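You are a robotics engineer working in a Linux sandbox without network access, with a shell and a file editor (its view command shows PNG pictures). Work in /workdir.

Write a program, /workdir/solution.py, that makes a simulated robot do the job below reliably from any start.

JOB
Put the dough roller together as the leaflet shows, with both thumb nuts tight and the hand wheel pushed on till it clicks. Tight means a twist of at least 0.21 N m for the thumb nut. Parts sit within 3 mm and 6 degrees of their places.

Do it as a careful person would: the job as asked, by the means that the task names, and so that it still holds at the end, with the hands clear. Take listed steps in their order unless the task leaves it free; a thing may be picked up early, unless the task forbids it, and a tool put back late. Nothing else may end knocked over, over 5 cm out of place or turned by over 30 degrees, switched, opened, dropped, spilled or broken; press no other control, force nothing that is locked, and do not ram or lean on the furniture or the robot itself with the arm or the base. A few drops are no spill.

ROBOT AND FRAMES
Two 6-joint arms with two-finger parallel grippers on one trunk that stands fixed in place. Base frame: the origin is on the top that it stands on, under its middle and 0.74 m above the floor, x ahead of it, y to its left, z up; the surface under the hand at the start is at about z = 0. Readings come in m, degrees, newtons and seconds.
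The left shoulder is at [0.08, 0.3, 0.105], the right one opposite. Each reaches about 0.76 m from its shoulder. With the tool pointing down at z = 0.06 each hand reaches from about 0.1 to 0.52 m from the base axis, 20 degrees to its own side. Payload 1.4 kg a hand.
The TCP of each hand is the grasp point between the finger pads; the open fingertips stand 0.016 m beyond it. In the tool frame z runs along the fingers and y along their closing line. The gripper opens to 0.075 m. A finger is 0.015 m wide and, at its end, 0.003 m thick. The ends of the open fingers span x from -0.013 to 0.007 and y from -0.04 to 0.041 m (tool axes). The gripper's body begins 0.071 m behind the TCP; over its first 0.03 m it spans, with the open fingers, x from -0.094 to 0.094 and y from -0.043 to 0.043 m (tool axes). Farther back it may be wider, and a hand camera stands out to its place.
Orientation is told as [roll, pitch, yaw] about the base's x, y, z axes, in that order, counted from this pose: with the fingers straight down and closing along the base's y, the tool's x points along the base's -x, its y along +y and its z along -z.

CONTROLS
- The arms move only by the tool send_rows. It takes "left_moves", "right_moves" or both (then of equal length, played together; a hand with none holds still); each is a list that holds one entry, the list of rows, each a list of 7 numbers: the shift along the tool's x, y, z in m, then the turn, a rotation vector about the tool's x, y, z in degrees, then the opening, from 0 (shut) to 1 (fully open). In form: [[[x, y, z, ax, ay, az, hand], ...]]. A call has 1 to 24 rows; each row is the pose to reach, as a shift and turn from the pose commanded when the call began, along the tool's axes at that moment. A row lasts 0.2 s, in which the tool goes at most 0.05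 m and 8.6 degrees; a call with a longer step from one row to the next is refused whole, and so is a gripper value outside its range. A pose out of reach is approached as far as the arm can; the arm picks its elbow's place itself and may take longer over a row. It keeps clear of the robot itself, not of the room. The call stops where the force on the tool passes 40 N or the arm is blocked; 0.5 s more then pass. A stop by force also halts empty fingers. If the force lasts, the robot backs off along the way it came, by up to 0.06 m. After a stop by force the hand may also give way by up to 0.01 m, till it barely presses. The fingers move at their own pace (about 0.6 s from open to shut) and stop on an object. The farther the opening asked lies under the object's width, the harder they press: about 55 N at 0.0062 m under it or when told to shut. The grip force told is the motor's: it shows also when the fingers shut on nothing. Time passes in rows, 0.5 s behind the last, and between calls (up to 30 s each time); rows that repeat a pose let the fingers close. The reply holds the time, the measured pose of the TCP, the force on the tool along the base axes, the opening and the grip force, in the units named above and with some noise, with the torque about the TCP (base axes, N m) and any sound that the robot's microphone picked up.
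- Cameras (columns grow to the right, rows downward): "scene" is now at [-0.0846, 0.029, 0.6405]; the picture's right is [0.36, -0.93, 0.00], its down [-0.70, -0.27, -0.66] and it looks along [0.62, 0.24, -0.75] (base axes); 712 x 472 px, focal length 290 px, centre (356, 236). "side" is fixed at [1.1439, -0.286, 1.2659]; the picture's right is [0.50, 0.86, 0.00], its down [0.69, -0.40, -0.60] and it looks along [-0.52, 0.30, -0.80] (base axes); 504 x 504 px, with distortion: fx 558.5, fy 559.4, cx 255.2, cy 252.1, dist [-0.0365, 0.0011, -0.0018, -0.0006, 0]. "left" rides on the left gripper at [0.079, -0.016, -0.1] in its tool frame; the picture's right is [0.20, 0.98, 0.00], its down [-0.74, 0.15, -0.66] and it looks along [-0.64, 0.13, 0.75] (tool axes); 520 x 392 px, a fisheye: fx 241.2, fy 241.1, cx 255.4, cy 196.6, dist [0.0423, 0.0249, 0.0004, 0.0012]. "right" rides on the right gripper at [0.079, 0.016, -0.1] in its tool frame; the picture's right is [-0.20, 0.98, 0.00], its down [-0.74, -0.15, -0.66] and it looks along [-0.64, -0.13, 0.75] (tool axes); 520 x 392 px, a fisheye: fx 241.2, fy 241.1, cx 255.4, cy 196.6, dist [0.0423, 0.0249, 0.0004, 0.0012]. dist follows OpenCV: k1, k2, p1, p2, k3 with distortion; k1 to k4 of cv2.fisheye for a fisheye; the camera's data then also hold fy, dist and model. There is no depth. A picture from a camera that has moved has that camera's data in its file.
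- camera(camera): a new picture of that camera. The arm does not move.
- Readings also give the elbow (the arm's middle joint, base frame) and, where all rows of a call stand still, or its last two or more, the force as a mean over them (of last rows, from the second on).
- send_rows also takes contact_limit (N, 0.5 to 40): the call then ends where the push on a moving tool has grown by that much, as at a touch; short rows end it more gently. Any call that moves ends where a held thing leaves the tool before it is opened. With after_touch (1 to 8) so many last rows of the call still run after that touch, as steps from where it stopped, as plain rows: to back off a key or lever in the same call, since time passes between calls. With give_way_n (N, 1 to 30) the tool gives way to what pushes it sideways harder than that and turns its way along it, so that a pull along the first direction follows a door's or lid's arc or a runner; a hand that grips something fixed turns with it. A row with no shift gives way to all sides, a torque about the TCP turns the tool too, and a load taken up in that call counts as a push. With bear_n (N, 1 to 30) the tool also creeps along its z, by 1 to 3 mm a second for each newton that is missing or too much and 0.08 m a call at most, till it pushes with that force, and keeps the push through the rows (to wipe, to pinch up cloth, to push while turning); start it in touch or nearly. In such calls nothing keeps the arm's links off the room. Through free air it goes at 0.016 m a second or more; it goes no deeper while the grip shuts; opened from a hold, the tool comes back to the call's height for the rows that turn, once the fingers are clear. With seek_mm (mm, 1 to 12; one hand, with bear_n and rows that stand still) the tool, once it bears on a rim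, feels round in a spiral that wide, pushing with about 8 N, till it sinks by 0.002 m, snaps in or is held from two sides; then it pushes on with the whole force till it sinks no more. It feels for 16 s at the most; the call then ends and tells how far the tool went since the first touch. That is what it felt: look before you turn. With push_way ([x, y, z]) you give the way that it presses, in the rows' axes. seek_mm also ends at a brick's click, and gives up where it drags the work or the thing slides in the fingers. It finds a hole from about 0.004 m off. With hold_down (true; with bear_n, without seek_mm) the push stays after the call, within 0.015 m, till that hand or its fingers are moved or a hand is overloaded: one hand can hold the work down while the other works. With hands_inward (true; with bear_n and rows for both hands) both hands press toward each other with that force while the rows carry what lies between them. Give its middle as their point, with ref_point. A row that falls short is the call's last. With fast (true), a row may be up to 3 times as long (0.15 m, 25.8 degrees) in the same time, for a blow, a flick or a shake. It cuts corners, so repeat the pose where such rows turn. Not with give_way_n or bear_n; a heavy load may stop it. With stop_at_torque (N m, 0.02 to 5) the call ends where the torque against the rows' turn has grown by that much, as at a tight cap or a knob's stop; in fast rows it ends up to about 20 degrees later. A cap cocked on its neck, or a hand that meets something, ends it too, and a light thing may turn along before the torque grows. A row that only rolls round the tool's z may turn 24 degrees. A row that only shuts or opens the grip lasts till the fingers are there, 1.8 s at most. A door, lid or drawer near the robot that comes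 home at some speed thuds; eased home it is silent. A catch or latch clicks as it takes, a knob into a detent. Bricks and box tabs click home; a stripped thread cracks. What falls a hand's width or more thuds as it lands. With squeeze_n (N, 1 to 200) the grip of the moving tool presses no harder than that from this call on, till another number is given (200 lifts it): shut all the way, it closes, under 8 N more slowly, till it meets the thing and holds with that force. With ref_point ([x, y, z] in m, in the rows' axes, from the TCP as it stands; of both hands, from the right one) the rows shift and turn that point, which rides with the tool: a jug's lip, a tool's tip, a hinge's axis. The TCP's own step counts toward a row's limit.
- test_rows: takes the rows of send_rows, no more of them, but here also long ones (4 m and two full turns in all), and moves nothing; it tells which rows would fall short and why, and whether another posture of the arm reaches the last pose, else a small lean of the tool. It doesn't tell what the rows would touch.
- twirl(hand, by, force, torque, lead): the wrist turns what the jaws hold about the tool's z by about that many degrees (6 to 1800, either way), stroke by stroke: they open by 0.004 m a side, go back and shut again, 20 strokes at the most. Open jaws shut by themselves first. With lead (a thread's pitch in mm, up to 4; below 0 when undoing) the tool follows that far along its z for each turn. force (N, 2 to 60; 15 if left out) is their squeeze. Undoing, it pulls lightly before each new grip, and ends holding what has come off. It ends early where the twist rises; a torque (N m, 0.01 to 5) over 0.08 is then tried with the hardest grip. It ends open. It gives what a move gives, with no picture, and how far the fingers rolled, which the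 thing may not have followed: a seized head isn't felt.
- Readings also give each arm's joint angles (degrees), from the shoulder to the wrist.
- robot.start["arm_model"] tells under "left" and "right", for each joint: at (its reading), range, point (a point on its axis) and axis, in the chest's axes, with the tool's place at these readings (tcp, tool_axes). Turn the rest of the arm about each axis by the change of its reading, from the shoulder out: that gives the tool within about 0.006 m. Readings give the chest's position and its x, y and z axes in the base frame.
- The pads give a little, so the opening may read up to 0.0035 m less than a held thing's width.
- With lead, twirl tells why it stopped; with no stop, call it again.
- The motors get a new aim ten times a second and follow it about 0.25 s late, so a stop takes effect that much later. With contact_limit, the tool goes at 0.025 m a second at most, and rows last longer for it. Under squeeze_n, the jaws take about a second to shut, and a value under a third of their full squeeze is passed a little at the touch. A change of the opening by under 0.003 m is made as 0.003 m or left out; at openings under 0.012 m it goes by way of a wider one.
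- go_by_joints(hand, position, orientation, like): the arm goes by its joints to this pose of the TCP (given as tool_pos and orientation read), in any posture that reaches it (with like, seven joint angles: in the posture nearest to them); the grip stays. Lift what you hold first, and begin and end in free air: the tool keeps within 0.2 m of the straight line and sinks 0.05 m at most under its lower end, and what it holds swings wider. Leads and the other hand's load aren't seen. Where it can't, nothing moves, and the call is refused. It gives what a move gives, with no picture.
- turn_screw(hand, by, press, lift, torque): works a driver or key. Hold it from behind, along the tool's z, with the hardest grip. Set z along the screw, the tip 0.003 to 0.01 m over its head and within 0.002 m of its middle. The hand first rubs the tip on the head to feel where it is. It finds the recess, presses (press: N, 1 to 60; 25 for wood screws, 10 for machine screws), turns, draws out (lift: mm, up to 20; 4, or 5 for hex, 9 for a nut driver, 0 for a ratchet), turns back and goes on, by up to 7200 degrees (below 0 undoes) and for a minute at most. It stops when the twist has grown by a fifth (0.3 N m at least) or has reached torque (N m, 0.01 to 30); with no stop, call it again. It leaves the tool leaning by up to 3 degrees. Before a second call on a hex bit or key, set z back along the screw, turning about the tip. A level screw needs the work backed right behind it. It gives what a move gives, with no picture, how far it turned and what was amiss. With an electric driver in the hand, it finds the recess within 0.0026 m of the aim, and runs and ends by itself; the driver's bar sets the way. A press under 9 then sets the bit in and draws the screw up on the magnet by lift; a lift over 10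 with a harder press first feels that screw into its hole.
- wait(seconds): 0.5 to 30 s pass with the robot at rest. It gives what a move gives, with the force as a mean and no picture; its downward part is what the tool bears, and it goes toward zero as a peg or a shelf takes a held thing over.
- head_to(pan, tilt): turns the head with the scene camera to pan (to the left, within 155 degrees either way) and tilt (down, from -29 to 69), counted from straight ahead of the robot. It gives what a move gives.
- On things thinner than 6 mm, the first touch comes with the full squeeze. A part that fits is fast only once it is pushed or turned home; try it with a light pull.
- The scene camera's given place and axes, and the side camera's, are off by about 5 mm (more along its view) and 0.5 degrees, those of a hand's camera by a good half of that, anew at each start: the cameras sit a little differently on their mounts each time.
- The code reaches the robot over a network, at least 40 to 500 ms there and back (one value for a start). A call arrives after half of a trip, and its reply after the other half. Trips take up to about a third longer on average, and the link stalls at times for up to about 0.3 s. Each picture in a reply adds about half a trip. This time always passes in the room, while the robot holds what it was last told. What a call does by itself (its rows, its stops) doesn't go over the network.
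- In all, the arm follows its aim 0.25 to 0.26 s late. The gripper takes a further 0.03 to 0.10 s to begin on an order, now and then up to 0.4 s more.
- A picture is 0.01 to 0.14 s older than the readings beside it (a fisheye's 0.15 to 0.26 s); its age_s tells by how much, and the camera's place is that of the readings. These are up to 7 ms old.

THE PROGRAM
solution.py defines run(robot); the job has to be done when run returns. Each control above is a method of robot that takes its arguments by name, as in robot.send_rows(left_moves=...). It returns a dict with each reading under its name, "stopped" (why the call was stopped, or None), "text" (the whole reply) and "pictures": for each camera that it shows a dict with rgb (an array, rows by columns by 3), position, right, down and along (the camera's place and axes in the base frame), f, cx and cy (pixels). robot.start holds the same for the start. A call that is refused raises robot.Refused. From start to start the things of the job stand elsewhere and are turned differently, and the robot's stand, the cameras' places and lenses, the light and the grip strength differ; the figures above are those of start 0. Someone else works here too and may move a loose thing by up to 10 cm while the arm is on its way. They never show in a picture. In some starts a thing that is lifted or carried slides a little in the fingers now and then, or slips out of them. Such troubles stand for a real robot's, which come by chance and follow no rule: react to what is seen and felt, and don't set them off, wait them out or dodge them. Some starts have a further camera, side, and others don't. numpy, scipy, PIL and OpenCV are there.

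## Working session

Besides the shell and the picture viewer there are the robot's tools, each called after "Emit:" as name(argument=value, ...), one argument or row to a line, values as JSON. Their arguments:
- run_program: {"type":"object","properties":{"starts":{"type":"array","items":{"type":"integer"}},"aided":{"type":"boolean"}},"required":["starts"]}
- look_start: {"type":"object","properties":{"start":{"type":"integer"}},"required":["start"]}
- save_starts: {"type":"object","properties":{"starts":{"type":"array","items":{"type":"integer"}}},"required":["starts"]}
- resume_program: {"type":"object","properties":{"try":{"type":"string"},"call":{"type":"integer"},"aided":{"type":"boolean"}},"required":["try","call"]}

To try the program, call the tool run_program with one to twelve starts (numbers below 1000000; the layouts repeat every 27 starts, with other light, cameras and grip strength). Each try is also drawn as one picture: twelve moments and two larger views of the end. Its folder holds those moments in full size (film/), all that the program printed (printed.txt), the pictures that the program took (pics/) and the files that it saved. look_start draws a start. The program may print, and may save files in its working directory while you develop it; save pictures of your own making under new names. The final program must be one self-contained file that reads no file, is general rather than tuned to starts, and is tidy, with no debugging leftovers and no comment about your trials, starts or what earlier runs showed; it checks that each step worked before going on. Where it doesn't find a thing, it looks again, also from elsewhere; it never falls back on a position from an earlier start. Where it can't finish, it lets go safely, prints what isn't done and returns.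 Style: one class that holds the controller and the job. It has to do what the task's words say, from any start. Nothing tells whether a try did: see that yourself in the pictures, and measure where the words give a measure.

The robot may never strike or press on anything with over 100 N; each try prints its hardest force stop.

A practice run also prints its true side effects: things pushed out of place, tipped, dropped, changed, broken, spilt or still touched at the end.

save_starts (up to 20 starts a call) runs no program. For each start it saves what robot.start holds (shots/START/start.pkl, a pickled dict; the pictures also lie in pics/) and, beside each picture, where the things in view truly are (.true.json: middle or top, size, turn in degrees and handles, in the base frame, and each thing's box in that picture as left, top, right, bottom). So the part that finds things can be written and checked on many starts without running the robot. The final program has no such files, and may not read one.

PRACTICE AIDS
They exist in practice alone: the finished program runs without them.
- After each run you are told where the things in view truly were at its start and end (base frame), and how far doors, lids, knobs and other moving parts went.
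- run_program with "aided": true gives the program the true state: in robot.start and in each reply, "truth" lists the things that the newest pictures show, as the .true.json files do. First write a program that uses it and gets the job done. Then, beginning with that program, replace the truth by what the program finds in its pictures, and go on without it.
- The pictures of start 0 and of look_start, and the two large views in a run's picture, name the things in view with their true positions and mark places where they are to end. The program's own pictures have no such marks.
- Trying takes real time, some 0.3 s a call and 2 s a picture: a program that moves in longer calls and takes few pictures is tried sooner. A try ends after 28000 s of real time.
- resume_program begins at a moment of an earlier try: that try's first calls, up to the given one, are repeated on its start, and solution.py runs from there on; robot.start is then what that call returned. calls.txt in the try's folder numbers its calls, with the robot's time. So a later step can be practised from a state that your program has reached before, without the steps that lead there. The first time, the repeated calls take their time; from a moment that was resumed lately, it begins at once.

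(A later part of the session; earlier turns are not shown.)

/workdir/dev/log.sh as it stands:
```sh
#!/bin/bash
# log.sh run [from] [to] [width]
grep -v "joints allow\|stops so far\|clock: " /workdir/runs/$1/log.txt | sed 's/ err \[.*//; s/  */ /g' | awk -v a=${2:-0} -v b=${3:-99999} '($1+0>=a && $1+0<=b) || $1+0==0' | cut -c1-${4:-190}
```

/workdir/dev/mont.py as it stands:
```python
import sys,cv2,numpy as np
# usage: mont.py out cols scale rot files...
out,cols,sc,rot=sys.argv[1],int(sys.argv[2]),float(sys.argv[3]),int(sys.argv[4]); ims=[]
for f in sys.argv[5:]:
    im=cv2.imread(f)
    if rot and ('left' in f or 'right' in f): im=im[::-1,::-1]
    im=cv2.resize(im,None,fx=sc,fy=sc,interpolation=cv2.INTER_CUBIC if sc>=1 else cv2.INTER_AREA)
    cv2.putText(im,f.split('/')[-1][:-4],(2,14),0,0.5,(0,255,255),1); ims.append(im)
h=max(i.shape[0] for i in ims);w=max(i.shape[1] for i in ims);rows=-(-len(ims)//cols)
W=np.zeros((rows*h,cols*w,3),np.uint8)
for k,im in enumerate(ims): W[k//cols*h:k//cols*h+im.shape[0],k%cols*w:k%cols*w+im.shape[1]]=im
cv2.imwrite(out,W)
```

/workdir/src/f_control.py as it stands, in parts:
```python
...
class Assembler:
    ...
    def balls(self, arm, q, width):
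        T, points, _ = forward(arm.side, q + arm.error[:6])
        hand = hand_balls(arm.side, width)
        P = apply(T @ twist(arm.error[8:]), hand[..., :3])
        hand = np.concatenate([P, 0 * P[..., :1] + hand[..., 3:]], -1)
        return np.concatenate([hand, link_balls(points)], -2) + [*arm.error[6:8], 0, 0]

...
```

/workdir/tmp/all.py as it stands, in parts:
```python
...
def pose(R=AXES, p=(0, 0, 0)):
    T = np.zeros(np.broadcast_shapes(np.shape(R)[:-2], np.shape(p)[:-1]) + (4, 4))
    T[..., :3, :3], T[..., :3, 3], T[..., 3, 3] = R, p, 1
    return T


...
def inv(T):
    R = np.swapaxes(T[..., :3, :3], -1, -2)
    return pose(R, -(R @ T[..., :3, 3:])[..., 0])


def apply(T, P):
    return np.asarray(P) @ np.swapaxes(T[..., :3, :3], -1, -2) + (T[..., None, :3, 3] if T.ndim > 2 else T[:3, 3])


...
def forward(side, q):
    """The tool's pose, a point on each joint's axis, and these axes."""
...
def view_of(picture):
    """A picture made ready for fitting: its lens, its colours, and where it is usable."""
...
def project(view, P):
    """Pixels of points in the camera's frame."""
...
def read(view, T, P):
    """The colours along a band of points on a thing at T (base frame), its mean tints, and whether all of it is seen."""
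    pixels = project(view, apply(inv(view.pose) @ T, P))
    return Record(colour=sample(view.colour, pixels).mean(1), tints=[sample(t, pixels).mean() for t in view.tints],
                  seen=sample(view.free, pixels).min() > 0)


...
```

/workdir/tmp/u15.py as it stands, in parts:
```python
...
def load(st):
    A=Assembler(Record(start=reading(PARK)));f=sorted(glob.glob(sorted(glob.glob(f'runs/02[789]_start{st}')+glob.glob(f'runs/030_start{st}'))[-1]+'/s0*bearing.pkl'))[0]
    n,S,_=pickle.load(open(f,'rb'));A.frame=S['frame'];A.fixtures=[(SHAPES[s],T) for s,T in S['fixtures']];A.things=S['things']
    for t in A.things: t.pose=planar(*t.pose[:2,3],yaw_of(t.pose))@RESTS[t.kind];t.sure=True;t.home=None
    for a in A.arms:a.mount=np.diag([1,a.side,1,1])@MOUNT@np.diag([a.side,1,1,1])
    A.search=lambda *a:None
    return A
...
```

```bash
cd /workdir; cp -r src tmp/src_031; dev/log.sh 031_start30 108 135; echo ------; dev/log.sh 031_start39 60 100; ls runs/031_start30/*.pkl
```

```text
 0 sight left frame q 0.79 n 1120 [ 0.21 -0.17 0.07 -0.01 0. -0.01]
 109 held q 0.88 n 174 [ 0.31 0.07 -0.26 -0.03 0.1 -0.05]
 109 sight right built q 0.84 n 945 [ 0. 0. -0. -0. -0. -0.]
 109 wiggle from [-0.06 0.48 86.51 0.04 0.67 -1.1 ] F [-3. -6. -4.] w 25.2
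 112 held q 0.81 n 149 [-0.11 -0.05 0.08 -0.31 -0.25 0.5 ]
 112 sight right built q 0.88 n 1006 [-0. 0. -0. -0. 0. 0.]
 114 held q 0.84 n 92 [-0.06 -0.02 0.32 -0.6 -0.29 0.31]
 114 sight right built q 0.80 n 900 [-0.02 -0.01 -0.01 -0. 0. -0. ]
 114 let_down True at [ 1.2 -0.26 10.45 0.72 -0.42 0.32] F [ 2. 4. -0.] w 25.2
 114 let_go
 118 put True
 119 sight right built q 0.85 n 967 [ 0. 0. -0. -0. -0. -0.]
 119 inspect bearing q [0.96 0.69 0.72 0.6 0.53 0.55 0.51 0.39 0.4 0.55 0.52 0.58 0.38 0.32 0.21 0.17] n 80 [ 0.07 0.53 0.38 -0.24 -0.71 -0.28]
 119 check True
 119 ===== drive roller [ 0. 0. 70.] clock 377.9 real 747
 119 chose merit -0.2 reach -0.0 in 0.2 s
 119 pick left drive roller at [336. 394.41 34. ] yaw -89 merit -0.15 z [ 0.17 -0. -0.98] up [0. 0. 1.] stop None
 119 route right 2 to [-100. 20. 62. 80. 0. 0.]
 121 route left 1 to [22. 20. 93. 72. -9. 20.]
 123 sight left drive roller q 0.93 n 226 [ 2.22 -0.33 0.52 -0. 0.1 0.12]
 123 confirm True drive roller True [338.22 394.09 34.52] up [-0. -0. 1.]
 124 trim False [-0.83 2.01 -0.54 0.14 -0.03 0.25] -> [-0.83 2.01 -0.54 0.14 -0.03 0.25]
 125 trim False [-0.26 1.24 0.95 0.13 -0.03 0.35] -> [-0.26 1.24 0.95 0.13 -0.03 0.35]
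 127 picked True F [ 3. 3. -6.] w 43.7
 127 put_in
 127 route left 5 to [ -10. 7. 90. 74. 3. -107.]
 128 STOPPED send_rows stopped in row 22 (left hand): the arm was blocked; the commanded pose is now the measured one
 128 TEXT send_rows the left upper arm leant on something, up to 29 N
 129 LOST drive roller w 50.3 at [200.1 355.62 212.15]
 130 HUNT drive roller [199.4 355.1 212.97]
 130 look_at drive roller [199.4 355.1 0. ]
 130 route left 1 to [ 47. -12. 126. 68. 0. -44.]
 131 TEXT send_rows heard: thud
 132 look_at drive roller [199.4 355.1 0. ]
 132 route left 1 to [ 79. -20. 141. 60. -31. -38.]
 134 look_at drive roller [199.4 355.1 0. ]
 134 route left 2 to [ 21. -21. 132. 58. -15. 48.]
------
 0 sight left frame q 0.80 n 1728 [ 0.32 0.2 -0.15 0.05 -0. 0.02]
 60 held q 0.80 n 148 [ 0.09 -0.06 -0.18 0.06 0.01 0.03]
 60 sight left built q 0.83 n 1486 [-0. -0. -0. 0. 0. -0.]
 60 trim False [ 0.37 0.11 -1.44 0.52 -2.17 -0.53] -> [ 0.37 0.11 -1.44 0.52 -2.17 -0.53]
 60 let_down from [-0.85 0.17 95.55 -0.95 1.39 0.55]
 62 held q 0.85 n 126 [-0.69 -0.31 0.86 0.76 -2.49 -0.4 ]
 62 sight left built q 0.84 n 1557 [ 0. -0. 0. 0. -0. -0.]
 64 held q 0.76 n 55 [-0.09 0.42 -0.15 -0.8 0.58 -0.3 ]
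 64 sight left built q 0.88 n 1441 [-0. -0. 0. -0. 0. 0.]
 64 let_down True at [ 0.57 0.33 15.05 0.24 0.52 0.56] F [-3. 2. -1.] w 24.9
 64 let_go
 68 put True
 69 sight left built q 0.84 n 1525 [ 0. 0. -0. 0. -0. -0.]
 69 inspect bearing q [0.79 0.65 0.75 0.63 0.36 0.35 0.54 0.54 0.47 0.41 0.4 0.35 0.29 0.2 0.26 0.22] n 74 [-0.01 0.16 0.22 1.07 -0.52 0.03]
 69 check True
 69 ===== drive roller [ 0. 0. 70.] clock 152.7 real 327
 69 chose merit -0.2 reach -0.0 in 0.2 s
 69 pick left drive roller at [274.71 485.41 34. ] yaw -72 merit -0.15 z [ 0.17 -0. -0.98] up [0. 0. 1.] stop None
 69 route left 3 to [ 40. 16. 98. 73. -10. 23.]
 72 sight left drive roller q 0.91 n 233 [-0.17 -2.74 0.3 -0.01 0.03 -0.27]
 72 confirm True drive roller True [274.53 482.67 34.3 ] up [-0. -0. 1.]
 73 trim False [-0.31 0.11 0.6 0.12 -0.24 -0.16] -> [-0.31 0.11 0.6 0.12 -0.24 -0.16]
 76 trim True [ 3.66 1.34 2.52 0.44 -0.38 0.23] -> [ 0.57 0.8 0.16 -0.06 0.64 -0.14]
 78 picked True F [ 1. -1. -6.] w 43.5
 78 put_in
 78 route left 5 to [ -6. 7. 91. 77. 3. -105.]
 79 STOPPED send_rows stopped in row 22 (left hand): the arm was blocked; the commanded pose is now the measured one
 79 TEXT send_rows the left upper arm leant on something, up to 31 N
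 80 LOST drive roller w 50.7 at [189.98 402.68 215.58]
 81 HUNT drive roller [190.51 403.01 216.09]
 81 look_at drive roller [190.51 403.01 0. ]
 81 route left 1 to [ 43. 1. 119. 70. -25. 15.]
 82 TEXT send_rows the left upper arm leant on something, up to 4 N
 83 look_at drive roller [190.51 403.01 0. ]
 83 route left 1 to [ 53. -8. 123. 69. -1. -36.]
 85 known wheel(537,40) plate(311,20) plate(622,-90) block(269,-170) block(465,-221) beari(375,-77) beari(488,-124) nut(422,-138) nut(199,-166) upper(248,561) bridg(252,734) drive(201,414)
 85 chose merit -0.2 reach 0.0 in 0.2 s
 85 pick left drive roller at [201. 414.66 34. ] yaw -109 merit -0.17 z [ 0. 0. -1.] up [0. 0. 1.] stop None
 85 route left 2 to [ 24. -12. 126. 70. -1. 44.]
 87 sight left drive roller q 0.84 n 209 [-2.11 1.55 -1.66 -0.08 -0.23 -0.28]
 87 confirm True drive roller True [198.89 416.21 32.34] up [0. 0. 1.]
 90 trim True [-2.6 -0.18 0.67 -0.24 0.25 -0.08] -> [-2.05 -0.92 0.68 -0.29 0.14 0.11]
 93 trim True [ 4.63 0.99 -3.77 0.2 -0.8 0.19] -> [ 4.06 -0.13 -3.52 -0.28 -1.1 -0.73]
 95 picked True F [-0. -0. -6.] w 43.5
 95 put_in
 95 route left 5 to [ -6. 6. 92. 75. 1. -105.]
 96 STOPPED send_rows stopped in row 22 (left hand): the arm was blocked; the commanded pose is now the measured one
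 96 TEXT send_rows the left upper arm leant on something, up to 33 N
 96 TEXT send_rows hardest press of base, trunk or arm so far: 32 N
 97 TEXT go_by_joints the left upper arm leant on something, up to 5 N
 97 TEXT go_by_joints hardest press of base, trunk or arm so far: 32 N
 97 LOST drive roller w 50.1 at [180.21 387.1 217.05]
 98 TEXT send_rows hardest press of base, trunk or arm so far: 32 N
 98 HUNT drive roller [183.91 390.08 216.39]
 98 look_at drive roller [183.91 390.08 0. ]
 98 route left 1 to [-14. -18. 141. 57. 30. 44.]
 99 TEXT send_rows hardest press of base, trunk or arm so far: 32 N
 100 look_at drive roller [183.91 390.08 0. ]
 100 route left 2 to [ 30. 1. 120. 75. 21. -32.]
runs/031_start30/data.pkl
runs/031_start30/s0011_bearing.pkl
runs/031_start30/s0026_put.pkl
runs/031_start30/s0045_bearing.pkl
runs/031_start30/s0092_put.pkl
runs/031_start30/s0119_driveroller.pkl
runs/031_start30/s0127_put.pkl
runs/031_start30/s0247_end.pkl
```

```bash
cd /workdir && cat src/d_vision.py
```

```text
# ---------------------------------------------------------------- pictures

def ramp(value, zero, one):
    return np.clip((value - zero) / (one - zero), 0, 1)


def view_of(picture):
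    """A picture made ready for fitting: its lens, its colours, and where it is usable."""
    rgb = picture["rgb"].astype(np.float32)
    axes = np.array([picture["right"], picture["down"], picture["along"]], float).T
    view = Record(pose=pose(rot(rotvec(axes)), picture["position"]), fisheye=picture.get("model") == "fisheye",
                  focal=np.array([picture["f"], picture.get("fy", picture["f"])]),
                  centre=np.array([picture["cx"], picture["cy"]]), dist=picture.get("dist"), rgb=picture["rgb"],
                  sees=lambda P: P[:, 2] > 0.02)
    view.colour = cv2.GaussianBlur(rgb @ np.float32([[1 / 3, 1.2, 0.5], [1 / 3, -1.2, 0.5], [1 / 3, 0, -1]]), (0, 0), 0.6)
    view.free = np.zeros(rgb.shape[:2], np.uint8)
    view.free[2:-2, 2:-2] = 1
    if view.fisheye:
        view.free[norm(np.indices(rgb.shape[:2]).T - view.centre[::-1], axis=-1).T > 285] = 0
    view.whole = view.free.copy()
    return view


def tints_of(view):
    """For each tint, how much each pixel looks like it rather than like the wooden table."""
    rgb, usable = view.rgb.astype(np.float32), view.free > 0
    r, g, b = np.moveaxis(np.log(cv2.GaussianBlur(rgb, (0, 0), 0.8) + 25), -1, 0)
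    light, red, yellow = (r + g + b) / 3, 1.6 * (r - g), 1.2 * ((r + g) / 2 - b)
    grey = usable & (np.abs(red) < 0.22) & (np.abs(yellow) < 0.25) & (light > 4.0)
    if grey.sum() > 500:
        red, yellow = red - np.percentile(red[grey], 20), yellow - np.percentile(yellow[grey], 15)
    wood = np.float32(usable & (light > 4.3) & (red > 0.15) & (red < 0.75) & (yellow > 0.17) & (yellow < 1.6 * red) & (yellow > 0.8 * red))
    wide = [cv2.GaussianBlur(cv2.resize(wood * a, None, fx=0.25, fy=0.25, interpolation=cv2.INTER_AREA), (0, 0), 5)
            + 0.01 * np.median(a[wood > 0] if wood.any() else a) for a in (light, red, yellow, 1 + 0 * light)]
    table = [cv2.resize(a / wide[3], rgb.shape[1::-1]) for a in wide[:3]]
    light, hue = light - table[0], (red + yellow) / np.maximum(table[1] + table[2], 0.3)
    tints = np.zeros((6,) + rgb.shape[:2], np.float32)
    tints[WHITE] = ramp(hue, 0.65, 0.35) * ramp(yellow, -0.25, -0.15) * ramp(light, -0.2, 0.1)
    tints[RED] = ramp(red - table[1], 0.1, 0.35) * ramp(red - yellow, 0.05, 0.2)
    tints[BLUE] = ramp(yellow, -0.05, -0.2)
    tints[BLACK] = ramp(hue + 0.5 * np.minimum(light + 0.2, 0), 0.7, 0.4) * ramp(yellow, -0.25, -0.1) * ramp(light, 0.15, -0.15)
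    shine = ramp(light, 0.08, 0.22) * ramp(hue + light, 0.55, 0.8)
    tints[BRASS] = np.maximum(ramp(yellow - table[2], 0.12, 0.3), shine) * ramp(hue, 0.15, 0.35) * ramp(red - yellow, 0.3, 0.15)
    return tints


def project(view, P):
    """Pixels of points in the camera's frame."""
    if not view.fisheye:
        return P[..., :2] / np.maximum(P[..., 2:], 1e-3) * view.focal + view.centre
    off = np.hypot(P[..., 0], P[..., 1]) + 1e-12
    angle = np.minimum(np.arctan2(off, P[..., 2]), 1.4)
    bent = angle * np.polyval([*view.dist[::-1], 1], angle * angle)
    return P[..., :2] * (bent / off)[..., None] * view.focal + view.centre


def sample(image, pixels):
    flat = pixels.astype(np.float32).reshape(len(pixels), -1, 2)
    return cv2.remap(image, flat, None, cv2.INTER_LINEAR).reshape(pixels.shape[:-1] + image.shape[2:])


def read(view, T, P):
    """The colours along a band of points on a thing at T (base frame), its mean tints, and whether all of it is seen."""
    pixels = project(view, apply(inv(view.pose) @ T, P))
    return Record(colour=sample(view.colour, pixels).mean(1), tints=[sample(t, pixels).mean() for t in view.tints],
                  seen=sample(view.free, pixels).min() > 0)


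def finger_lines(side, width):
    return (FINGERS + np.array([[Y], [-Y]]) * width / 2) * [1, side, 1]


def hide(view, P, border=2):
    """Marks the picture as unusable within the hull of these points (camera frame)."""
    hull = cv2.convexHull(np.int32(np.clip(project(view, P), -5000, 5000).round()))
    cv2.fillPoly(view.free, [hull], 0)
    cv2.polylines(view.free, [hull], True, 0, 2 * border)


def hide_hand(view, side, width, mount):
    share = np.linspace(0, 1, 5)[:, None, None]
    body = np.array([[8, -62, -68], [8, 0, -68], [8, 62, -68], [8, 62, -110], [8, -62, -110]]) / 1e3
    roots = [line[0] + np.array([[6, 0, 0], [-90, 0, 0], [6, -line[0, 1] * 1e3, 0], [-90, -line[0, 1] * 1e3, 0]]) / 1e3
             for line in finger_lines(side, width)]
    for corners in (*finger_lines(side, width), body, *roots):
        hide(view, apply(inv(mount), (corners * share + np.roll(corners, 1, 0) * (1 - share)).reshape(-1, 3)))


def hide_balls(view, balls):
    """Marks the picture as unusable behind these balls (base frame)."""
    P = apply(inv(view.pose), balls[:, :3])
    for pixel, depth, radius in zip(project(view, P), P[:, 2], balls[:, 3]):
        if depth > 0.1 and norm(pixel) < 3000:
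            cv2.circle(view.free, tuple(map(int, pixel)), int(1.15 * view.focal[0] * radius / depth + 4), 0, -1)


def past_fingers(P, eye, width):
    """Which points (tool frame) the hand's camera sees beside or before the fingers."""
    seen = P[:, 2] > -0.06
    for axis, level in ((0, 0.007), (1, width / 2), (1, -width / 2)):
        share = (level - eye[axis]) / (P[:, axis] - eye[axis] + 1e-12)
        x, y, z = (eye + share[:, None] * (P - eye)).T * 1e3
        thick = np.interp(-z, [-15, 12, 50], [3, 8, 24])
        inside = (z < 16) & (x < 7.5) & (x > np.interp(-z, [-16, 2, 33, 68], [-6, -22, -48, -82]))
        inside &= (np.abs(y) > 500 * width - 0.8) & (np.abs(y) < 500 * width + thick + 1)
        seen &= ~(inside & (share > 0) & (share < 1.004))
    return seen


def finger_edges(side, width):
    """Points on the fingers' outlines: place, tangent and weight, as edges_in gives them."""
    P, tangent = [], []
    for line, (k, count) in product(finger_lines(side, width), ((0, 5), (1, 20), (2, 10), (4, 14), (5, 10))):
        P.append(line[k] + np.linspace(0.1, 0.9, count)[:, None] * (line[k + 1] - line[k]))
        tangent.append(np.tile(0.002 * unit(line[k + 1] - line[k]), (count, 1)))
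    return np.vstack(P), np.vstack(tangent), np.ones(sum(map(len, P)))


def find_mount(view, side, width):
    """Where the hand's camera sits in the tool frame, from the fingers that it sees."""
    nominal = inv(np.diag([1, side, 1, 1]) @ MOUNT @ np.diag([side, 1, 1, 1]))
    edges = P, tangent, _ = finger_edges(side, width)
    pixels = project(view, apply(nominal, P))
    normals = unit(project(view, apply(nominal, P + 0.01 * tangent)) - pixels)[:, ::-1] * [1, -1]
    middles = pixels.reshape(2, -1, 2).mean(1).repeat(len(P) // 2, 0)
    normals *= np.sign(((pixels - middles) * normals).sum(1))[:, None]
    shifts = np.array(list(product(np.arange(-0.012, 0.0121, 0.0015), repeat=3)))
    pixels = project(view, apply(nominal, P + shifts[:, None]))
    light = np.log(cv2.GaussianBlur(view.colour[..., 0], (0, 0), 1.0) + 15)
    contrast = np.clip(sample(light, pixels + 2 * normals) - sample(light, pixels - 2 * normals), -0.3, 0.3).mean(1)
    found = align(view, edges, nominal @ shift(shifts[contrast.argmax()]), nominal, variance(3, 3, 3, 0.2, 0.2, 0.2), (3, 2, 2, 1.5))
    return inv(found.pose)


def edges_in(view, shape, T, others=()):
    """The visible edge points of a shape at pose T; `others` are (shape, pose) that may hide them. Camera frame."""
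    index, P, _ = seen_edges(shape, inv(T)[:3, 3])
    rays = apply(T, P)
    keep = np.flatnonzero((sample(view.free, project(view, rays)) > 0) & view.sees(rays)) if len(P) else index
    for other, where in others:
        back = inv(where)
        keep = keep[ray_hits(other, back[:3, 3], rays[keep] @ back[:3, :3].T).min(1) > 0.997]
    return P[keep], (shape.tangent * shape.step)[index[keep]], shape.weight[index[keep]]


def match(view, pixels, normals, reach):
    """The offset along each normal to the likeliest edge in the picture, and how clear that edge is."""
    step = 0.5 if reach < 4 else 1.0
    across = np.arange(-reach - 1.5 * step - 0.5, reach + 1.5 * step + 0.51, step)
    along = np.multiply.outer([-1.0, 0, 1], normals[:, ::-1] * [1, -1]).swapaxes(0, 1)
    strip = sample(view.colour, pixels[:, None, None] + across[:, None, None] * normals[:, None, None] + along[:, None]).mean(2)
    k = round(1 / step)
    slope = norm(strip[:, k:] - strip[:, :-k], axis=-1) / (strip[..., 0].mean(1, keepdims=True) + 25)
    across = (across[k:] + across[:-k]) / 2
    peak = (slope[:, 1:-1] >= slope[:, 2:]) & (slope[:, 1:-1] > slope[:, :-2])
    best = (peak * np.sqrt(np.minimum(slope[:, 1:-1], 0.2)) * np.exp(-(across[1:-1] / reach) ** 2)).argmax(1) + 1
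    rows = np.arange(len(best))
    a, b, c = (slope[rows, best + k] for k in (-1, 0, 1))
    offset = across[best] + step * np.clip(0.5 * (a - c) / (a - 2 * b + c - 1e-9), -0.5, 0.5)
    return offset, ramp(b, 0.015, 0.075) * peak[rows, best - 1] * (sample(view.free, pixels + offset[:, None] * normals) > 0)


def align(view, edges, T, prior, spread, reaches, slack=0.0):
    """Moves pose T till the edge points lie on the picture's edges. `spread` is the prior's covariance.

    A seventh unknown lets the outline swell by a fraction of a pixel, as blur makes it do."""
    P, tangent, weight = edges
    if len(P) < 8:
        return Record(pose=T, quality=0.0, support=0.0, information=np.zeros((6, 6)))
    stiffness = np.eye(7) / 0.2 ** 2
    stiffness[:6, :6] = np.linalg.inv(spread)
    for reach in reaches:
        Q = apply(T, P)
        pixels = project(view, Q)
        run = (project(view, Q + 0.01 * tangent @ T[:3, :3].T) - pixels) * 100
        normals = unit(run)[:, ::-1] * [1, -1]
        loose = np.hypot(1, slack * view.focal[0] / norm(Q, axis=1, keepdims=True))
        offset, clear = match(view, pixels, normals * loose, reach)
        share = weight * np.minimum(1, norm(run, axis=1) / 2)
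        slope = np.stack([((project(view, Q + 1e-5 * e) - pixels) * normals).sum(1) * 1e5 for e in T[:3, :3].T], 1) / loose
        swell = (slope * (P - P.mean(0))).sum(1)
        J = np.column_stack([slope, np.cross(P, slope), unit(swell) * np.sqrt(len(P))])
        back, d = np.r_[gap(np.eye(4), inv(T) @ prior), 0], np.zeros(7)
        for scale in (0.6, 0.6, 0.25, 0.25, 0.25):
            trust = share * clear / (1 + ((offset - J @ d) / max(0.5, reach * scale)) ** 2) ** 2
            H = (J.T * trust) @ J
            d = np.linalg.solve(H + stiffness, J.T @ (trust * offset) + stiffness @ back)
        T = T @ twist(d[:6])
    support = (share * clear * (np.abs(offset - J @ d) < 0.8)).sum()
    return Record(pose=T, quality=support / share.sum(), support=support,
                  information=H[:6, :6] - np.outer(H[6, :6], H[6, :6]) / (H[6, 6] + stiffness[6, 6]))


def fit(view, shape, T, spread, others=(), prior=None, wide=False):
    prior = T if prior is None else prior
    for reaches in [(14, 10, 7)] * wide + [(4, 3, 3), (2, 2, 1.5)]:
        found = align(view, edges_in(view, shape, T, others), T, prior, spread, reaches, shape.slack)
        T = found.pose
    return found


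def agreement(view, shape, poses, depth):
    """For each pose (camera frame), how well the colours change across the shape's outline."""
    eyes = inv(poses)[:, :3, 3] - shape.centre
    _, first, group = np.unique(np.round(np.column_stack([4 * unit(eyes), 2 * np.log2(norm(eyes, axis=1))])),
                                axis=0, return_index=True, return_inverse=True)
    marks = np.float32([outline(shape, eye + shape.centre) for eye in eyes[first]])[group]
    poses, stack, score, usable = np.float32(poses), view.tints.reshape(6, -1), 0, True
    height, width = view.free.shape
    for way in (-1, 1):
        pixels = project(view, apply(poses, marks[..., :3] + way * depth * marks[..., 3:6]))
        cell = np.int32(np.clip(pixels[..., 1] + 0.5, 0, height - 1)) * width + np.int32(np.clip(pixels[..., 0] + 0.5, 0, width - 1))
        score, usable = score - way * stack[marks[..., 6].astype(int), cell], usable & (view.free.ravel()[cell] > 0)
    return (score * usable).sum(1) / np.maximum(usable.sum(1), 0.6 * usable.shape[1])


def climb(view, shape, poses, spread, rounds=5, count=300):
    """A random search round these poses (camera frame), narrowing as it goes. Gives the best and its score."""
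    random, root = np.random.default_rng(0), np.linalg.cholesky(spread + 1e-14 * np.eye(6))
    pixel = norm(apply(poses[0], shape.centre)) / view.focal[0]
    reach = np.sqrt(np.diag(spread)[:3].max() + np.diag(spread)[3:].max() * shape.extent.max() ** 2 / 2)
    for k in range(rounds):
        steps = random.normal(size=(count, 6)) @ root.T * 0.55 ** k
        poses = np.concatenate([poses, poses[np.arange(count) % len(poses)] @ pose(rot(steps[:, 3:]), steps[:, :3])])
        score = agreement(view, shape, poses, float(np.clip(reach * 0.55 ** k / 2, 1.5 * pixel, 0.008)))
        poses = poses[np.argsort(-score)[:8]]
    return poses[0], score.max()


def seek(view, shape, expected, spread, others=()):
    """Fits a shape that is about where it is expected, from the more starting points the worse it fits.

    An unlikely pose loses some of its quality."""
    random, root, best = np.random.default_rng(0), np.linalg.cholesky(spread), Record(quality=-1)
    for k in range(11):
        if k == 1:
            start = climb(view, shape, expected[None], 4 * spread)[0]
        else:
            start = expected if k < 3 else best.pose @ twist(1.5 * root @ random.normal(size=6))
        found = fit(view, shape, start, spread, others, expected, wide=k > 1)
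        d = gap(np.eye(4), inv(expected) @ found.pose)
        found.quality -= 0.2 - 8 / (40 + d @ np.linalg.solve(spread, d))
        best = max(best, found, key=lambda f: f.quality)
        if best.quality > 0.8 - 0.015 * k:
            break
    return best


def variance(*sigma):
    """A pose's covariance from its spread: three lengths in mm, three angles in degrees."""
    return np.diag(np.r_[np.array(sigma[:3]) / 1e3, rad(sigma[3:])] ** 2)


def spot(view, kind, centre, radius, count, allowed=None, side=0):
    """Looks for things of a kind that stand on the table round `centre`. Gives fits in the base frame, best first."""
    shape, rest, eye = SHAPES[kind], LIES[kind][side] if side else RESTS[kind], inv(view.pose)
    size = norm(shape.extent[:2])
    step = float(np.clip(size / 6, 0.005, 0.012))
    grid = np.array(list(product(np.arange(-radius, radius + step, step), repeat=2))) + centre[:2]
    main = max(shape.solids, key=lambda s: (s.tint != PLAIN) * s.half.prod() * (norm(s.mid[:2]) < 0.02))
    grid = np.column_stack([grid, 0 * grid[:, 0] + apply(rest, main.mid)[2]])
    pixels = project(view, apply(eye, grid)).reshape(round(len(grid) ** 0.5), -1, 2)
    likely = np.where(sample(view.free, pixels) > 0, sample(view.tints[main.tint], pixels), size > 0.15).ravel() > 0.3
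    grid = grid[likely | (kind in ("leaflet", "frame"))]
    grid = grid[allowed(grid)] if allowed and len(grid) else grid
    if not len(grid):
        return []
    period = PERIODS.get(kind, 2 * np.pi)
    yaws = np.arange(-period / 2, period / 2, min(1.6 * step / size, 0.5))
    pick = np.random.default_rng(0).permutation(len(grid) * len(yaws))[:30000]
    spots = np.column_stack([grid[pick // len(yaws), :2], yaws[pick % len(yaws)]])
    poses = eye @ planar(*spots.T) @ rest
    score = np.concatenate([agreement(view, shape, poses[k:k + 3000], min(0.8 * step, 0.008)) for k in range(0, len(poses), 3000)])
    turn = np.degrees(yaws[1] - yaws[0]) if len(yaws) > 1 else 0.1
    level = np.kron(np.eye(2), rest[:3, :3].T)
    found = []
    while len(found) < count and score.max() > 0.15:
        close = norm(spots[:, :2] - spots[score.argmax(), :2], axis=1) < max(0.03, 0.35 * size)
        tries, left = [], np.where(close, score, -1)
        while len(tries) < 3 and left.max() > 0.65 * score.max():
            best = left.argmax()
            T, colour = climb(view, shape, poses[best:best + 1], level @ variance(*[step * 1e3] * 2, 1.5, 0, 0, turn) @ level.T, 4, 150)
            tries.append(fit(view, shape, T, level @ variance(5, 5, 2, 0.5, 0.5, 8) @ level.T))
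            tries[-1].colour = colour
            left[np.abs(wrap(spots[:, 2] - spots[best, 2], period)) < 0.6] = -1
        found.append(max(tries, key=lambda f: f.quality + 2 * f.colour))
        found[-1].pose = view.pose @ found[-1].pose
        score[close] = -1
    return sorted(found, key=lambda f: -f.quality - f.colour)


def spot_fallen(view, kind, centre, radius, count, allowed):
    """The same for blocks that may lie on any side, or lean on something."""
    fallen = []
    for side in range(3):
        for rough in spot(view, kind, centre, radius, count, allowed, side):
            if rough.colour > 0.35:
                T = seek(view, SHAPES[kind], inv(view.pose) @ rough.pose, variance(3, 3, 3, 8, 8, 8)).pose
                found = max((fit(view, SHAPES[kind], T @ flip, variance(2, 2, 2, 3, 3, 3)) for flip in (np.eye(4), FLIPS[kind])),
                            key=lambda f: f.quality)
                found.colour, found.pose = agreement(view, SHAPES[kind], found.pose[None], 0.002)[0], view.pose @ found.pose
                fallen.append(found)
    return sorted(fallen, key=lambda f: -2 * f.quality - f.colour)


def spot_tins(view, xs, ys):
    """Looks for tins by their edges alone, since they mirror the table's colour. Gives poses in the base frame."""
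    shape, eye = SHAPES["tin"], view.pose[:3, 3]
    x, y = np.array(list(product(xs, ys))).T
    poses = inv(view.pose) @ planar(x, y, np.arctan2(y - eye[1], x - eye[0]))
    _, P, out = seen_edges(shape, inv(poses)[:, :3, 3].mean(0))
    inner, outer = (project(view, apply(poses, P + way * 0.005 * out)) for way in (-1, 1))
    a, b = sample(view.colour, inner), sample(view.colour, outer)
    contrast = np.minimum(norm(a - b, axis=-1) / (a[..., 0] + b[..., 0] + 50), 0.1)
    score, found = (contrast * sample(view.free, inner) * sample(view.free, outer)).mean(1), []
    for _ in range(3):
        close = np.hypot(x - x[score.argmax()], y - y[score.argmax()]) < 0.1
        fits = [fit(view, shape, T, variance(10, 10, 2, 0.3, 0.3, 0.1)) for T in poses[np.argsort(-score * close)[:4]]]
        found.append(max(fits, key=lambda f: f.quality * f.support))
        score[close] = 0
    return [view.pose @ f.pose for f in found if f.quality > 0.42 and f.support > 70]
```

```bash
cd /workdir && grep -H "LOST" runs/0[23]*/log.txt | sed 's/  */ /g' | cut -c1-150; echo; for s in 30 32 33 36 37 38 39 42 43 44 45 53; do echo "$s: $(grep -c 'picked False' runs/031_start$s/log.txt) pickfalse, $(grep -c 'put False' runs/031_start$s/log.txt) putfalse, $(grep -c 'wiggle' runs/031_start$s/log.txt) wig, $(grep -c 'let_down False' runs/031_start$s/log.txt) ldf, $(grep -c 'check False' runs/031_start$s/log.txt) chkf, $(grep -c 'put_down' runs/031_start$s/log.txt) putdown, $(grep -c 'confirm False' runs/031_start$s/log.txt) conff, $(grep -c 'shove' runs/031_start$s/log.txt) shove, $(grep -c 'STOPPED' runs/031_start$s/log.txt) stop, $(grep END runs/031_start$s/log.txt)"; done
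```

```text
runs/025_start25/log.txt: 69 LOST plate w 0.0 at [596.54 -39.63 17.58]
runs/027_start2/log.txt: 25 LOST bearing w 0.0 at [309.9 365.5 190.15]
runs/027_start25/log.txt: 29 LOST bearing w 0.0 at [419.88 234.48 186.88]
runs/027_start4/log.txt: 125 LOST block w 0.0 at [ 389.97 -347.74 35.75]
runs/027_start7/log.txt: 773 LOST plate w 0.0 at [370.58 107.47 121.29]
runs/031_start30/log.txt: 129 LOST drive roller w 50.3 at [200.1 355.62 212.15]
runs/031_start32/log.txt: 98 LOST drive roller w 52.0 at [177.48 406.09 209.44]
runs/031_start32/log.txt: 163 LOST block w 0.0 at [ 403.54 -215.05 81.87]
runs/031_start32/log.txt: 293 LOST block w 0.0 at [161.44 136.29 91.79]
runs/031_start39/log.txt: 80 LOST drive roller w 50.7 at [189.98 402.68 215.58]
runs/031_start39/log.txt: 97 LOST drive roller w 50.1 at [180.21 387.1 217.05]

30: 2 pickfalse, 0 putfalse, 1 wig, 0 ldf, 0 chkf, 1 putdown, 2 conff, 0 shove, 1 stop,  247 END fitted 2 clock 827.8 real 1608
32: 9 pickfalse, 0 putfalse, 6 wig, 0 ldf, 0 chkf, 7 putdown, 1 conff, 0 shove, 5 stop, 1008 END fitted 14 clock 2738.1 real 5171
33: 0 pickfalse, 0 putfalse, 4 wig, 2 ldf, 0 chkf, 3 putdown, 0 conff, 0 shove, 0 stop,  823 END fitted 14 clock 2205.9 real 4523
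36: 1 pickfalse, 0 putfalse, 3 wig, 0 ldf, 0 chkf, 5 putdown, 1 conff, 0 shove, 0 stop,  796 END fitted 14 clock 1834.6 real 3622
37: 0 pickfalse, 1 putfalse, 13 wig, 10 ldf, 0 chkf, 1 putdown, 0 conff, 0 shove, 0 stop,  947 END fitted 14 clock 2296.7 real 4831
38: 0 pickfalse, 0 putfalse, 3 wig, 0 ldf, 0 chkf, 3 putdown, 0 conff, 0 shove, 1 stop,  728 END fitted 14 clock 1709.7 real 3458
39: 1 pickfalse, 0 putfalse, 0 wig, 0 ldf, 0 chkf, 0 putdown, 1 conff, 0 shove, 2 stop,  130 END fitted 2 clock 311.8 real 662
42: 0 pickfalse, 0 putfalse, 4 wig, 2 ldf, 0 chkf, 1 putdown, 0 conff, 0 shove, 0 stop,  739 END fitted 14 clock 1551.9 real 3205
43: 0 pickfalse, 0 putfalse, 7 wig, 3 ldf, 0 chkf, 4 putdown, 0 conff, 0 shove, 1 stop,  986 END fitted 14 clock 2125.4 real 4463
44: 1 pickfalse, 0 putfalse, 5 wig, 2 ldf, 0 chkf, 5 putdown, 1 conff, 0 shove, 0 stop,  849 END fitted 14 clock 1865.4 real 4058
45: 1 pickfalse, 0 putfalse, 3 wig, 0 ldf, 0 chkf, 2 putdown, 0 conff, 0 shove, 0 stop,  795 END fitted 14 clock 1873.8 real 3941
53: 1 pickfalse, 0 putfalse, 4 wig, 1 ldf, 0 chkf, 4 putdown, 0 conff, 2 shove, 2 stop,  859 END fitted 14 clock 2224.0 real 4548
```

```bash
cd /workdir && dev/log.sh 031_start32 140 175 150; echo ...; dev/log.sh 031_start32 280 296 150; echo ...;  dev/log.sh 031_start32 362 385 170
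```

```text
 0 sight left frame q 0.77 n 1078 [-0.16 -0.38 0.03 -0.05 -0.02 0.01]
 140 held q 0.83 n 169 [-0.03 -0.03 -0.09 0. 0.08 0.01]
 140 sight left built q 0.94 n 650 [-0. 0. -0. -0. 0. 0.]
 140 let_down True at [ 1.12 -1.74 -0.89 -0.49 2.69 -0.11] F [-2. -0. -1.] w 43.5
 140 let_go
 144 put True
 145 sight left built q 0.85 n 908 [ 0. 0. -0.01 0. 0. -0. ]
 145 inspect drive roller q [0.9 0.9 0.74] n 208 [ 0.71 -1.54 -1.02 -0.04 -0. -0.15]
 145 check True
 145 ===== block [ 0. 116. 70.] clock 415.0 real 816
 145 look_at block [542.86 -28.41 0. ]
 145 route left 2 to [100. 20. 62. 80. 0. 0.]
 147 route right 2 to [ 40. 54. 34. 65. -4. -82.]
 150 sight right block q 0.93 n 191 [ 0.55 -1.98 -0.13 -0.34 -0.03 -1.76]
 150 confirm True block True [543.41 -30.39 -0.13] up [0.01 0. 1. ]
 150 look_at block [ 403.4 -216.51 0. ]
 150 route right 2 to [-0. 23. 85. 57. 22. 31.]
 153 sight right block q 0.96 n 177 [-4.05 -1.17 -0.47 -0.63 0.07 1.37]
 153 confirm True block True [ 399.35 -217.68 -0.47] up [ 0.01 -0. 1. ]
 153 chose merit -1.5 reach 0.0 in 3.0 s
 153 pick left block at [ 399.35 -217.68 -0.47] yaw -69 merit -1.55 z [ 0.71 0. -0.71] up [ 0.01 -0. 1. ] stop None
 153 route right 2 to [-100. 20. 62. 80. 0. 0.]
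 155 route left 2 to [-54. 53. 47. 38. -11. 16.]
 158 sight left block q 0.87 n 301 [ 4.36 -2.43 0.92 -1.22 -0.23 -0.64]
 158 confirm True block True [ 403.71 -220.1 0.45] up [ 0.03 -0.01 1. ]
 159 trim False [-0.4 -0.81 1.81 -0.29 0. 0.2 ] -> [-0.4 -0.81 1.81 -0.29 0. 0.2 ]
 160 trim False [-0.98 0.49 0.85 -0.03 0.21 0.16] -> [-0.98 0.49 0.85 -0.03 0.21 0.16]
 162 STOPPED send_rows stopped in row 6 (left hand): the held thing left the tool; the commanded pose is now the measured one
 163 LOST block w 0.0 at [ 403.54 -215.05 81.87]
 164 HUNT block [ 406.21 -222.55 42.93]
 164 look_at block [ 406.21 -222.55 0. ]
 164 route left 3 to [100. 20. 62. 80. 0. 0.]
 167 route right 1 to [ 27. -3. 117. 39. 2. -94.]
 170 known wheel(416,-74) plate(173,-67) plate(522,151) beari(320,13) beari(319,-65) nut(277,-188) nut(378,65) bridg(153,766) upper(130,568) block(543
 170 chose merit -2.1 reach 0.0 in 0.8 s
 170 pick right block at [ 406.34 -225.84 -0.49] yaw -68 merit -2.07 z [ 0.17 0. -0.98] up [ 0.01 -0.01 1. ] stop (array([0.16, 0.14]), array([0., 0.,
 170 route right 1 to [ 11. 18. 91. 67. -10. 77.]
 173 sight right block q 0.93 n 235 [-1.82 1.46 -0.2 -0.67 0.6 -0.18]
 173 confirm True block True [ 404.51 -224.38 -0.69] up [ 0.01 -0.02 1. ]
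...
 0 sight left frame q 0.77 n 1078 [-0.16 -0.38 0.03 -0.05 -0.02 0.01]
 282 chose merit -0.6 reach -0.0 in 0.1 s
 282 pick left block at [159.09 138.82 -0.22] yaw 45 merit -0.57 z [-0.34 0. -0.94] up [0. 0. 1.] stop None
 282 route right 2 to [-100. 20. 62. 80. 0. 0.]
 284 route left 2 to [-51. -18. 127. 70. -21. 89.]
 287 sight left block q 0.84 n 226 [-0.91 -4.22 0.24 -1.13 1.18 -0.06]
 287 confirm True block True [158.18 134.6 0.02] up [-0.03 0. 1. ]
 288 trim False [ 1.11 0. 2.28 -0.32 -0.22 0.08] -> [ 1.11 0. 2.28 -0.32 -0.22 0.08]
 290 trim True [ 0.78 0.25 2.24 -0.4 -0.41 0.06] -> [ 0.12 1.55 -1.76 0.53 0.49 0.12]
 292 STOPPED send_rows stopped in row 6 (left hand): the held thing left the tool; the commanded pose is now the measured one
 293 LOST block w 0.0 at [161.44 136.29 91.79]
 294 HUNT block [159.81 133.47 48.54]
 294 look_at block [159.81 133.47 0. ]
 294 route left 2 to [100. 20. 62. 80. 0. 0.]
 296 route right 2 to [67. 16. 94. 42. -3. 95.]
...
 0 sight left frame q 0.77 n 1078 [-0.16 -0.38 0.03 -0.05 -0.02 0.01]
 362 put True
 363 sight left built q 0.84 n 942 [ 0. -0. -0. -0. 0. 0.]
 363 inspect block q [0.83 0.62 0.52 0.53 0.48 0.44 0.46 0.42 0.42 0.42 0.39 0.42 0.42] n 137 [ 0.11 0.54 0.8 0.84 -0.22 -0.6 ]
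 363 check True
 363 ===== block [ 0. -116. 70.] clock 1066.2 real 1884
 363 chose merit -1.5 reach 0.0 in 0.3 s
 363 pick right block at [155.8 115.58 49.02] yaw -154 merit -1.48 z [0. 0.71 0.71] up [-0. 0.01 -1. ] stop (array([ 0.36, -0.28]), array([ 0., -1., 0.]))
 363 route left 2 to [100. 20. 62. 80. 0. 0.]
 364 route right 2 to [ 64. 18. 99. 40. 41. -61.]
 367 sight right block q 0.97 n 214 [0.87 0.34 0.57 0.93 0.57 0.02]
 367 confirm True block True [156.66 115.92 49.59] up [-0. 0.03 -1. ]
 369 trim True [-3.19 -1.29 -4.69 -0.24 0.98 0.68] -> [-2.05 -0.33 -3.49 -0.19 0.63 0.19]
 372 trim True [-0.23 -0.89 -3.42 -0.3 0.32 0.06] -> [-0.87 -0.07 -0.35 0.13 0.18 0.12]
 374 picked True F [2. 2. 0.] w 40.1
 374 put_down
 374 route right 3 to [ 29. 29. 103. 71. -38. -53.]
 376 STOPPED send_rows stopped in row 3 (right hand): the arm was blocked; the commanded pose is now the measured one
 376 TEXT send_rows the right forearm leant on something, up to 18 N
 378 held q 0.98 n 159 [-0.59 -0.13 -0.03 0.03 -0.78 -0.05]
 379 TEXT send_rows the right forearm leant on something, up to 15 N
 380 TEXT send_rows the right forearm leant on something, up to 23 N
 380 let_go
 381 TEXT send_rows the right forearm leant on something, up to 18 N
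 382 TEXT send_rows the right forearm leant on something, up to 7 N
 383 TEXT send_rows the right forearm leant on something, up to 4 N
 383 look_at block [ 374.01 -273.34 12.48]
 383 route right 3 to [-23. 18. 107. 43. 48. 32.]
```

```bash
cd /workdir && grep "tins" runs/031_start*/log.txt | sed 's/  */ /g; s/array//g' | awk '{k=$1; last[k]=$0} END{for(k in last) print last[k]}' | sort | cut -c1-150; ls runs/031_start32/pics | awk -F_ '$1>=360 && $1<=390' | tr '\n' ' '; ls runs/031_start32/film; sed -n 374,380p runs/031_start32/calls.txt | cut -c1-250
```

```text
runs/031_start30/log.txt: 219 tins [([ 695., -279.])]
runs/031_start32/log.txt: 118 tins [([ 667., -194.]), ([ 494., -599.])]
runs/031_start33/log.txt: 11 tins [([ 630., -387.]), ([ 857., -386.])]
runs/031_start36/log.txt: 11 tins [([ 708., -310.])]
runs/031_start37/log.txt: 16 tins [([ 711., -358.]), ([ 433., -718.]), ([ 840., -288.])]
runs/031_start38/log.txt: 17 tins [([ 723., -204.]), ([ 516., -623.]), ([ 618., -551.])]
runs/031_start39/log.txt: 128 tins [([ 743., -224.]), ([ 514., -635.])]
runs/031_start42/log.txt: 11 tins [([ 653., -325.])]
runs/031_start43/log.txt: 11 tins [([ 625., -430.]), ([ 850., -429.])]
runs/031_start44/log.txt: 15 tins [([ 606., -482.]), ([ 846., -498.])]
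runs/031_start45/log.txt: 11 tins [([ 661., -373.])]
runs/031_start53/log.txt: 17 tins [([ 696., -505.]), ([ 465., -471.])]
361_right.json 361_right.png 370_right.json 370_right.png 372_right.json 372_right.png 378_right.json 378_right.png 389_left.json 389_left.png 00_0s.png
01_74s.png
02_142s.png
03_290s.png
04_480s.png
05_673s.png
06_937s.png
07_1162s.png
08_1592s.png
09_2175s.png
10_2419s.png
11_2738s.png
374 1103.2 s send_rows
375 1110.3 s send_rows
376 1111.8 s send_rows
377 1113.1 s go_by_joints
378 1113.8 s camera
379 1116.8 s send_rows
380 1120.5 s send_rows
```

```bash
cd /workdir && python3 dev/mont.py tmp/m.png 2 1.0 0 runs/031_start32/film/07_1162s.png runs/031_start32/pics/372_right.png runs/031_start32/pics/378_right.png runs/031_start32/o0378.jpg; python3 -c "
from PIL import Image
im=Image.open('/workdir/tmp/m.png');print(im.size);im.thumbnail((1400,1400));im.save('/workdir/tmp/m.png')"
```

```text
(2080, 1568)
```

View /workdir/tmp/m.png

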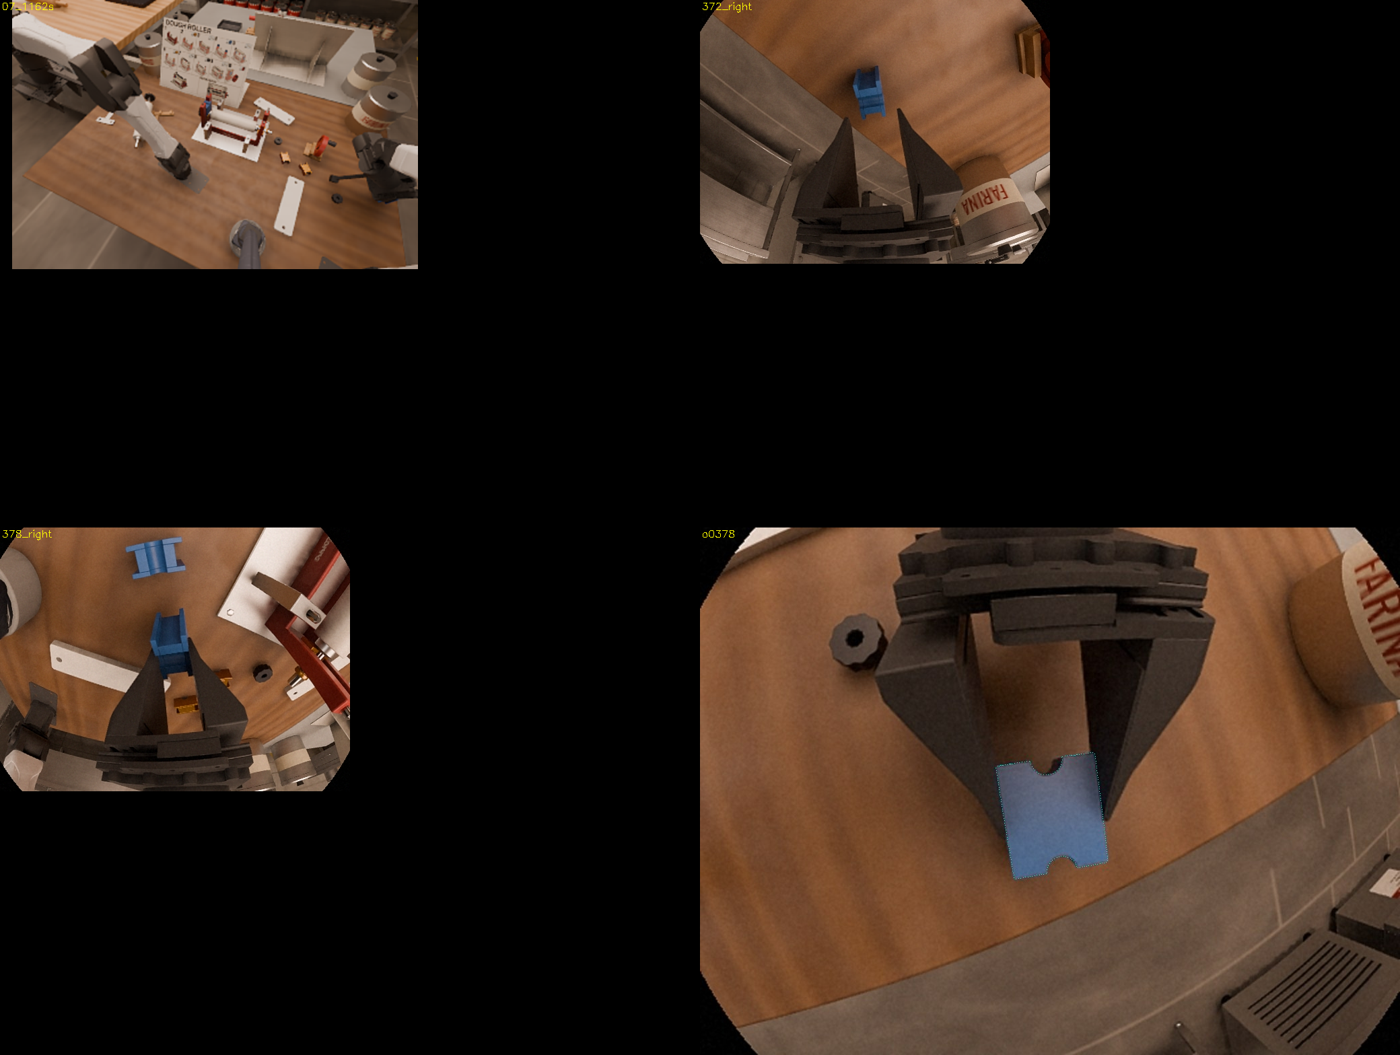

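```bash
cd /workdir && cat dev/lib.py | head -30; cat > tmp/w1.py <<'E'
exec(open('/workdir/dev/fake.py').read())
import sys
ims=[]
for st in (0,2,3,5,6,7,9,11):
    d=pickle.load(open(f'/workdir/shots/{st}/start.pkl','rb'))
    if 'side' not in d['pictures']: continue
    A=Assembler(Record(start=d))
    v=view_of(d['pictures']['side']);print(st,v.pose[:3,3])
    for arm in A.arms:
        b=A.balls(arm,arm.q,arm.width)
        P=apply(inv(v.pose),b[:,:3]);px=project(v,P)
        c=project(v,apply(inv(v.pose),forward(arm.side,arm.q)[1][4][None]))[0]
        S=4;M=np.float32([[S,0,240-S*c[0]],[0,S,200-S*c[1]]])
        im=cv2.warpAffine(np.uint8(255*(v.rgb/255.)**.6),M,(480,480),flags=cv2.INTER_CUBIC)
        for p,z,r in zip(px,P[:,2],b[:,3]):
            if r>.015: cv2.circle(im,tuple(np.int32(M@[*p,1])),int(S*v.focal[0]*r/z),(0,255,0),1)
        ims.append(im)
ims=ims[:6]
cv2.imwrite('tmp/m.png',np.vstack([np.hstack(ims[:3]),np.hstack(ims[3:6])])[...,::-1])
E
python3 tmp/w1.py
```

```text
import glob,json,pickle,sys,time
import os
_s=''.join(open(_f).read() for _f in sorted(glob.glob('/workdir/src/*.py')));open('/workdir/tmp/all.py','w').write(_s);exec(compile(_s,'/workdir/tmp/all.py','exec'))
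np.set_printoptions(suppress=True,linewidth=170,precision=4)
def picture(path):
    d=json.load(open(path+'.json')); d['rgb']=cv2.imread(path+'.png')[...,::-1].copy(); return d
def sheet(ims,cols,out,gamma=1):
    h=max(i.shape[0] for i in ims);w=max(i.shape[1] for i in ims);rows=-(-len(ims)//cols)
    W=np.zeros((rows*h,cols*w,3),np.uint8)
    for k,im in enumerate(ims): W[k//cols*h:k//cols*h+im.shape[0],k%cols*w:k%cols*w+im.shape[1]]=im
    cv2.imwrite(out,(255*(W[...,::-1]/255.)**gamma).astype(np.uint8))
COLS=[(0,255,0),(0,255,255),(255,0,255),(255,255,0)]
def draw(view,items,sc=2,crop=None,occ=True):
    "items: (shape, pose in camera frame)"
    im=cv2.resize(view.rgb,None,fx=sc,fy=sc,interpolation=cv2.INTER_CUBIC);im=(255*(im/255.)**.8).astype(np.uint8);us=[]
    for k,(sh,T) in enumerate(items):
        P=edges_in(view,sh,T,[it for j,it in enumerate(items) if j!=k] if occ else ())[0]
        if not len(P): us.append(np.zeros((0,2)));continue
        uv=project(view,apply(T,P));us.append(uv)
        for u in (uv+.5)*sc-.5: cv2.circle(im,(int(round(u[0])),int(round(u[1]))),0 if sc<4 else 1,COLS[k%4],-1)
    if crop is not None and len(us[0]):
        lo=np.maximum((us[0].min(0)-crop)*sc,0).astype(int);hi=((us[0].max(0)+crop)*sc).astype(int);im=im[lo[1]:hi[1],lo[0]:hi[0]]
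    return im[::-1,::-1].copy() if view.fisheye else im
def tintim(v):
    C=np.array([[0,0,0],[255,255,255],[255,0,0],[0,80,255],[0,200,0],[255,200,0]]);im=np.clip(np.tensordot(v.tints,C,(0,0)),0,255).astype(np.uint8);im[v.free==0]//=4;im[v.free==0]+=40
    return im[::-1,::-1].copy() if v.fisheye else im
def scenes(st): return [f[:-4] for f in sorted(glob.glob(glob.glob(f'/workdir/runs/00[789]_start{st}/pics')[0]+'/*scene.png'))]
def marks(view,shape,T,others=(),sc=2,im=None):
    "edge points coloured by support: green on edge, red off, blue no edge"
    P,tangent,weight=edges_in(view,shape,T,others);Q=apply(T,P);px=project(view,Q);run=(project(view,Q+.01*tangent@T[:3,:3].T)-px)*100
0 [ 1.1439 -0.286   1.2659]
3 [ 1.4097 -0.097   1.0769]
5 [1.3772 0.2583 1.5374]
7 [-3.3369  0.5248  1.3278]
9 [1.8846 0.5668 1.5807]
```

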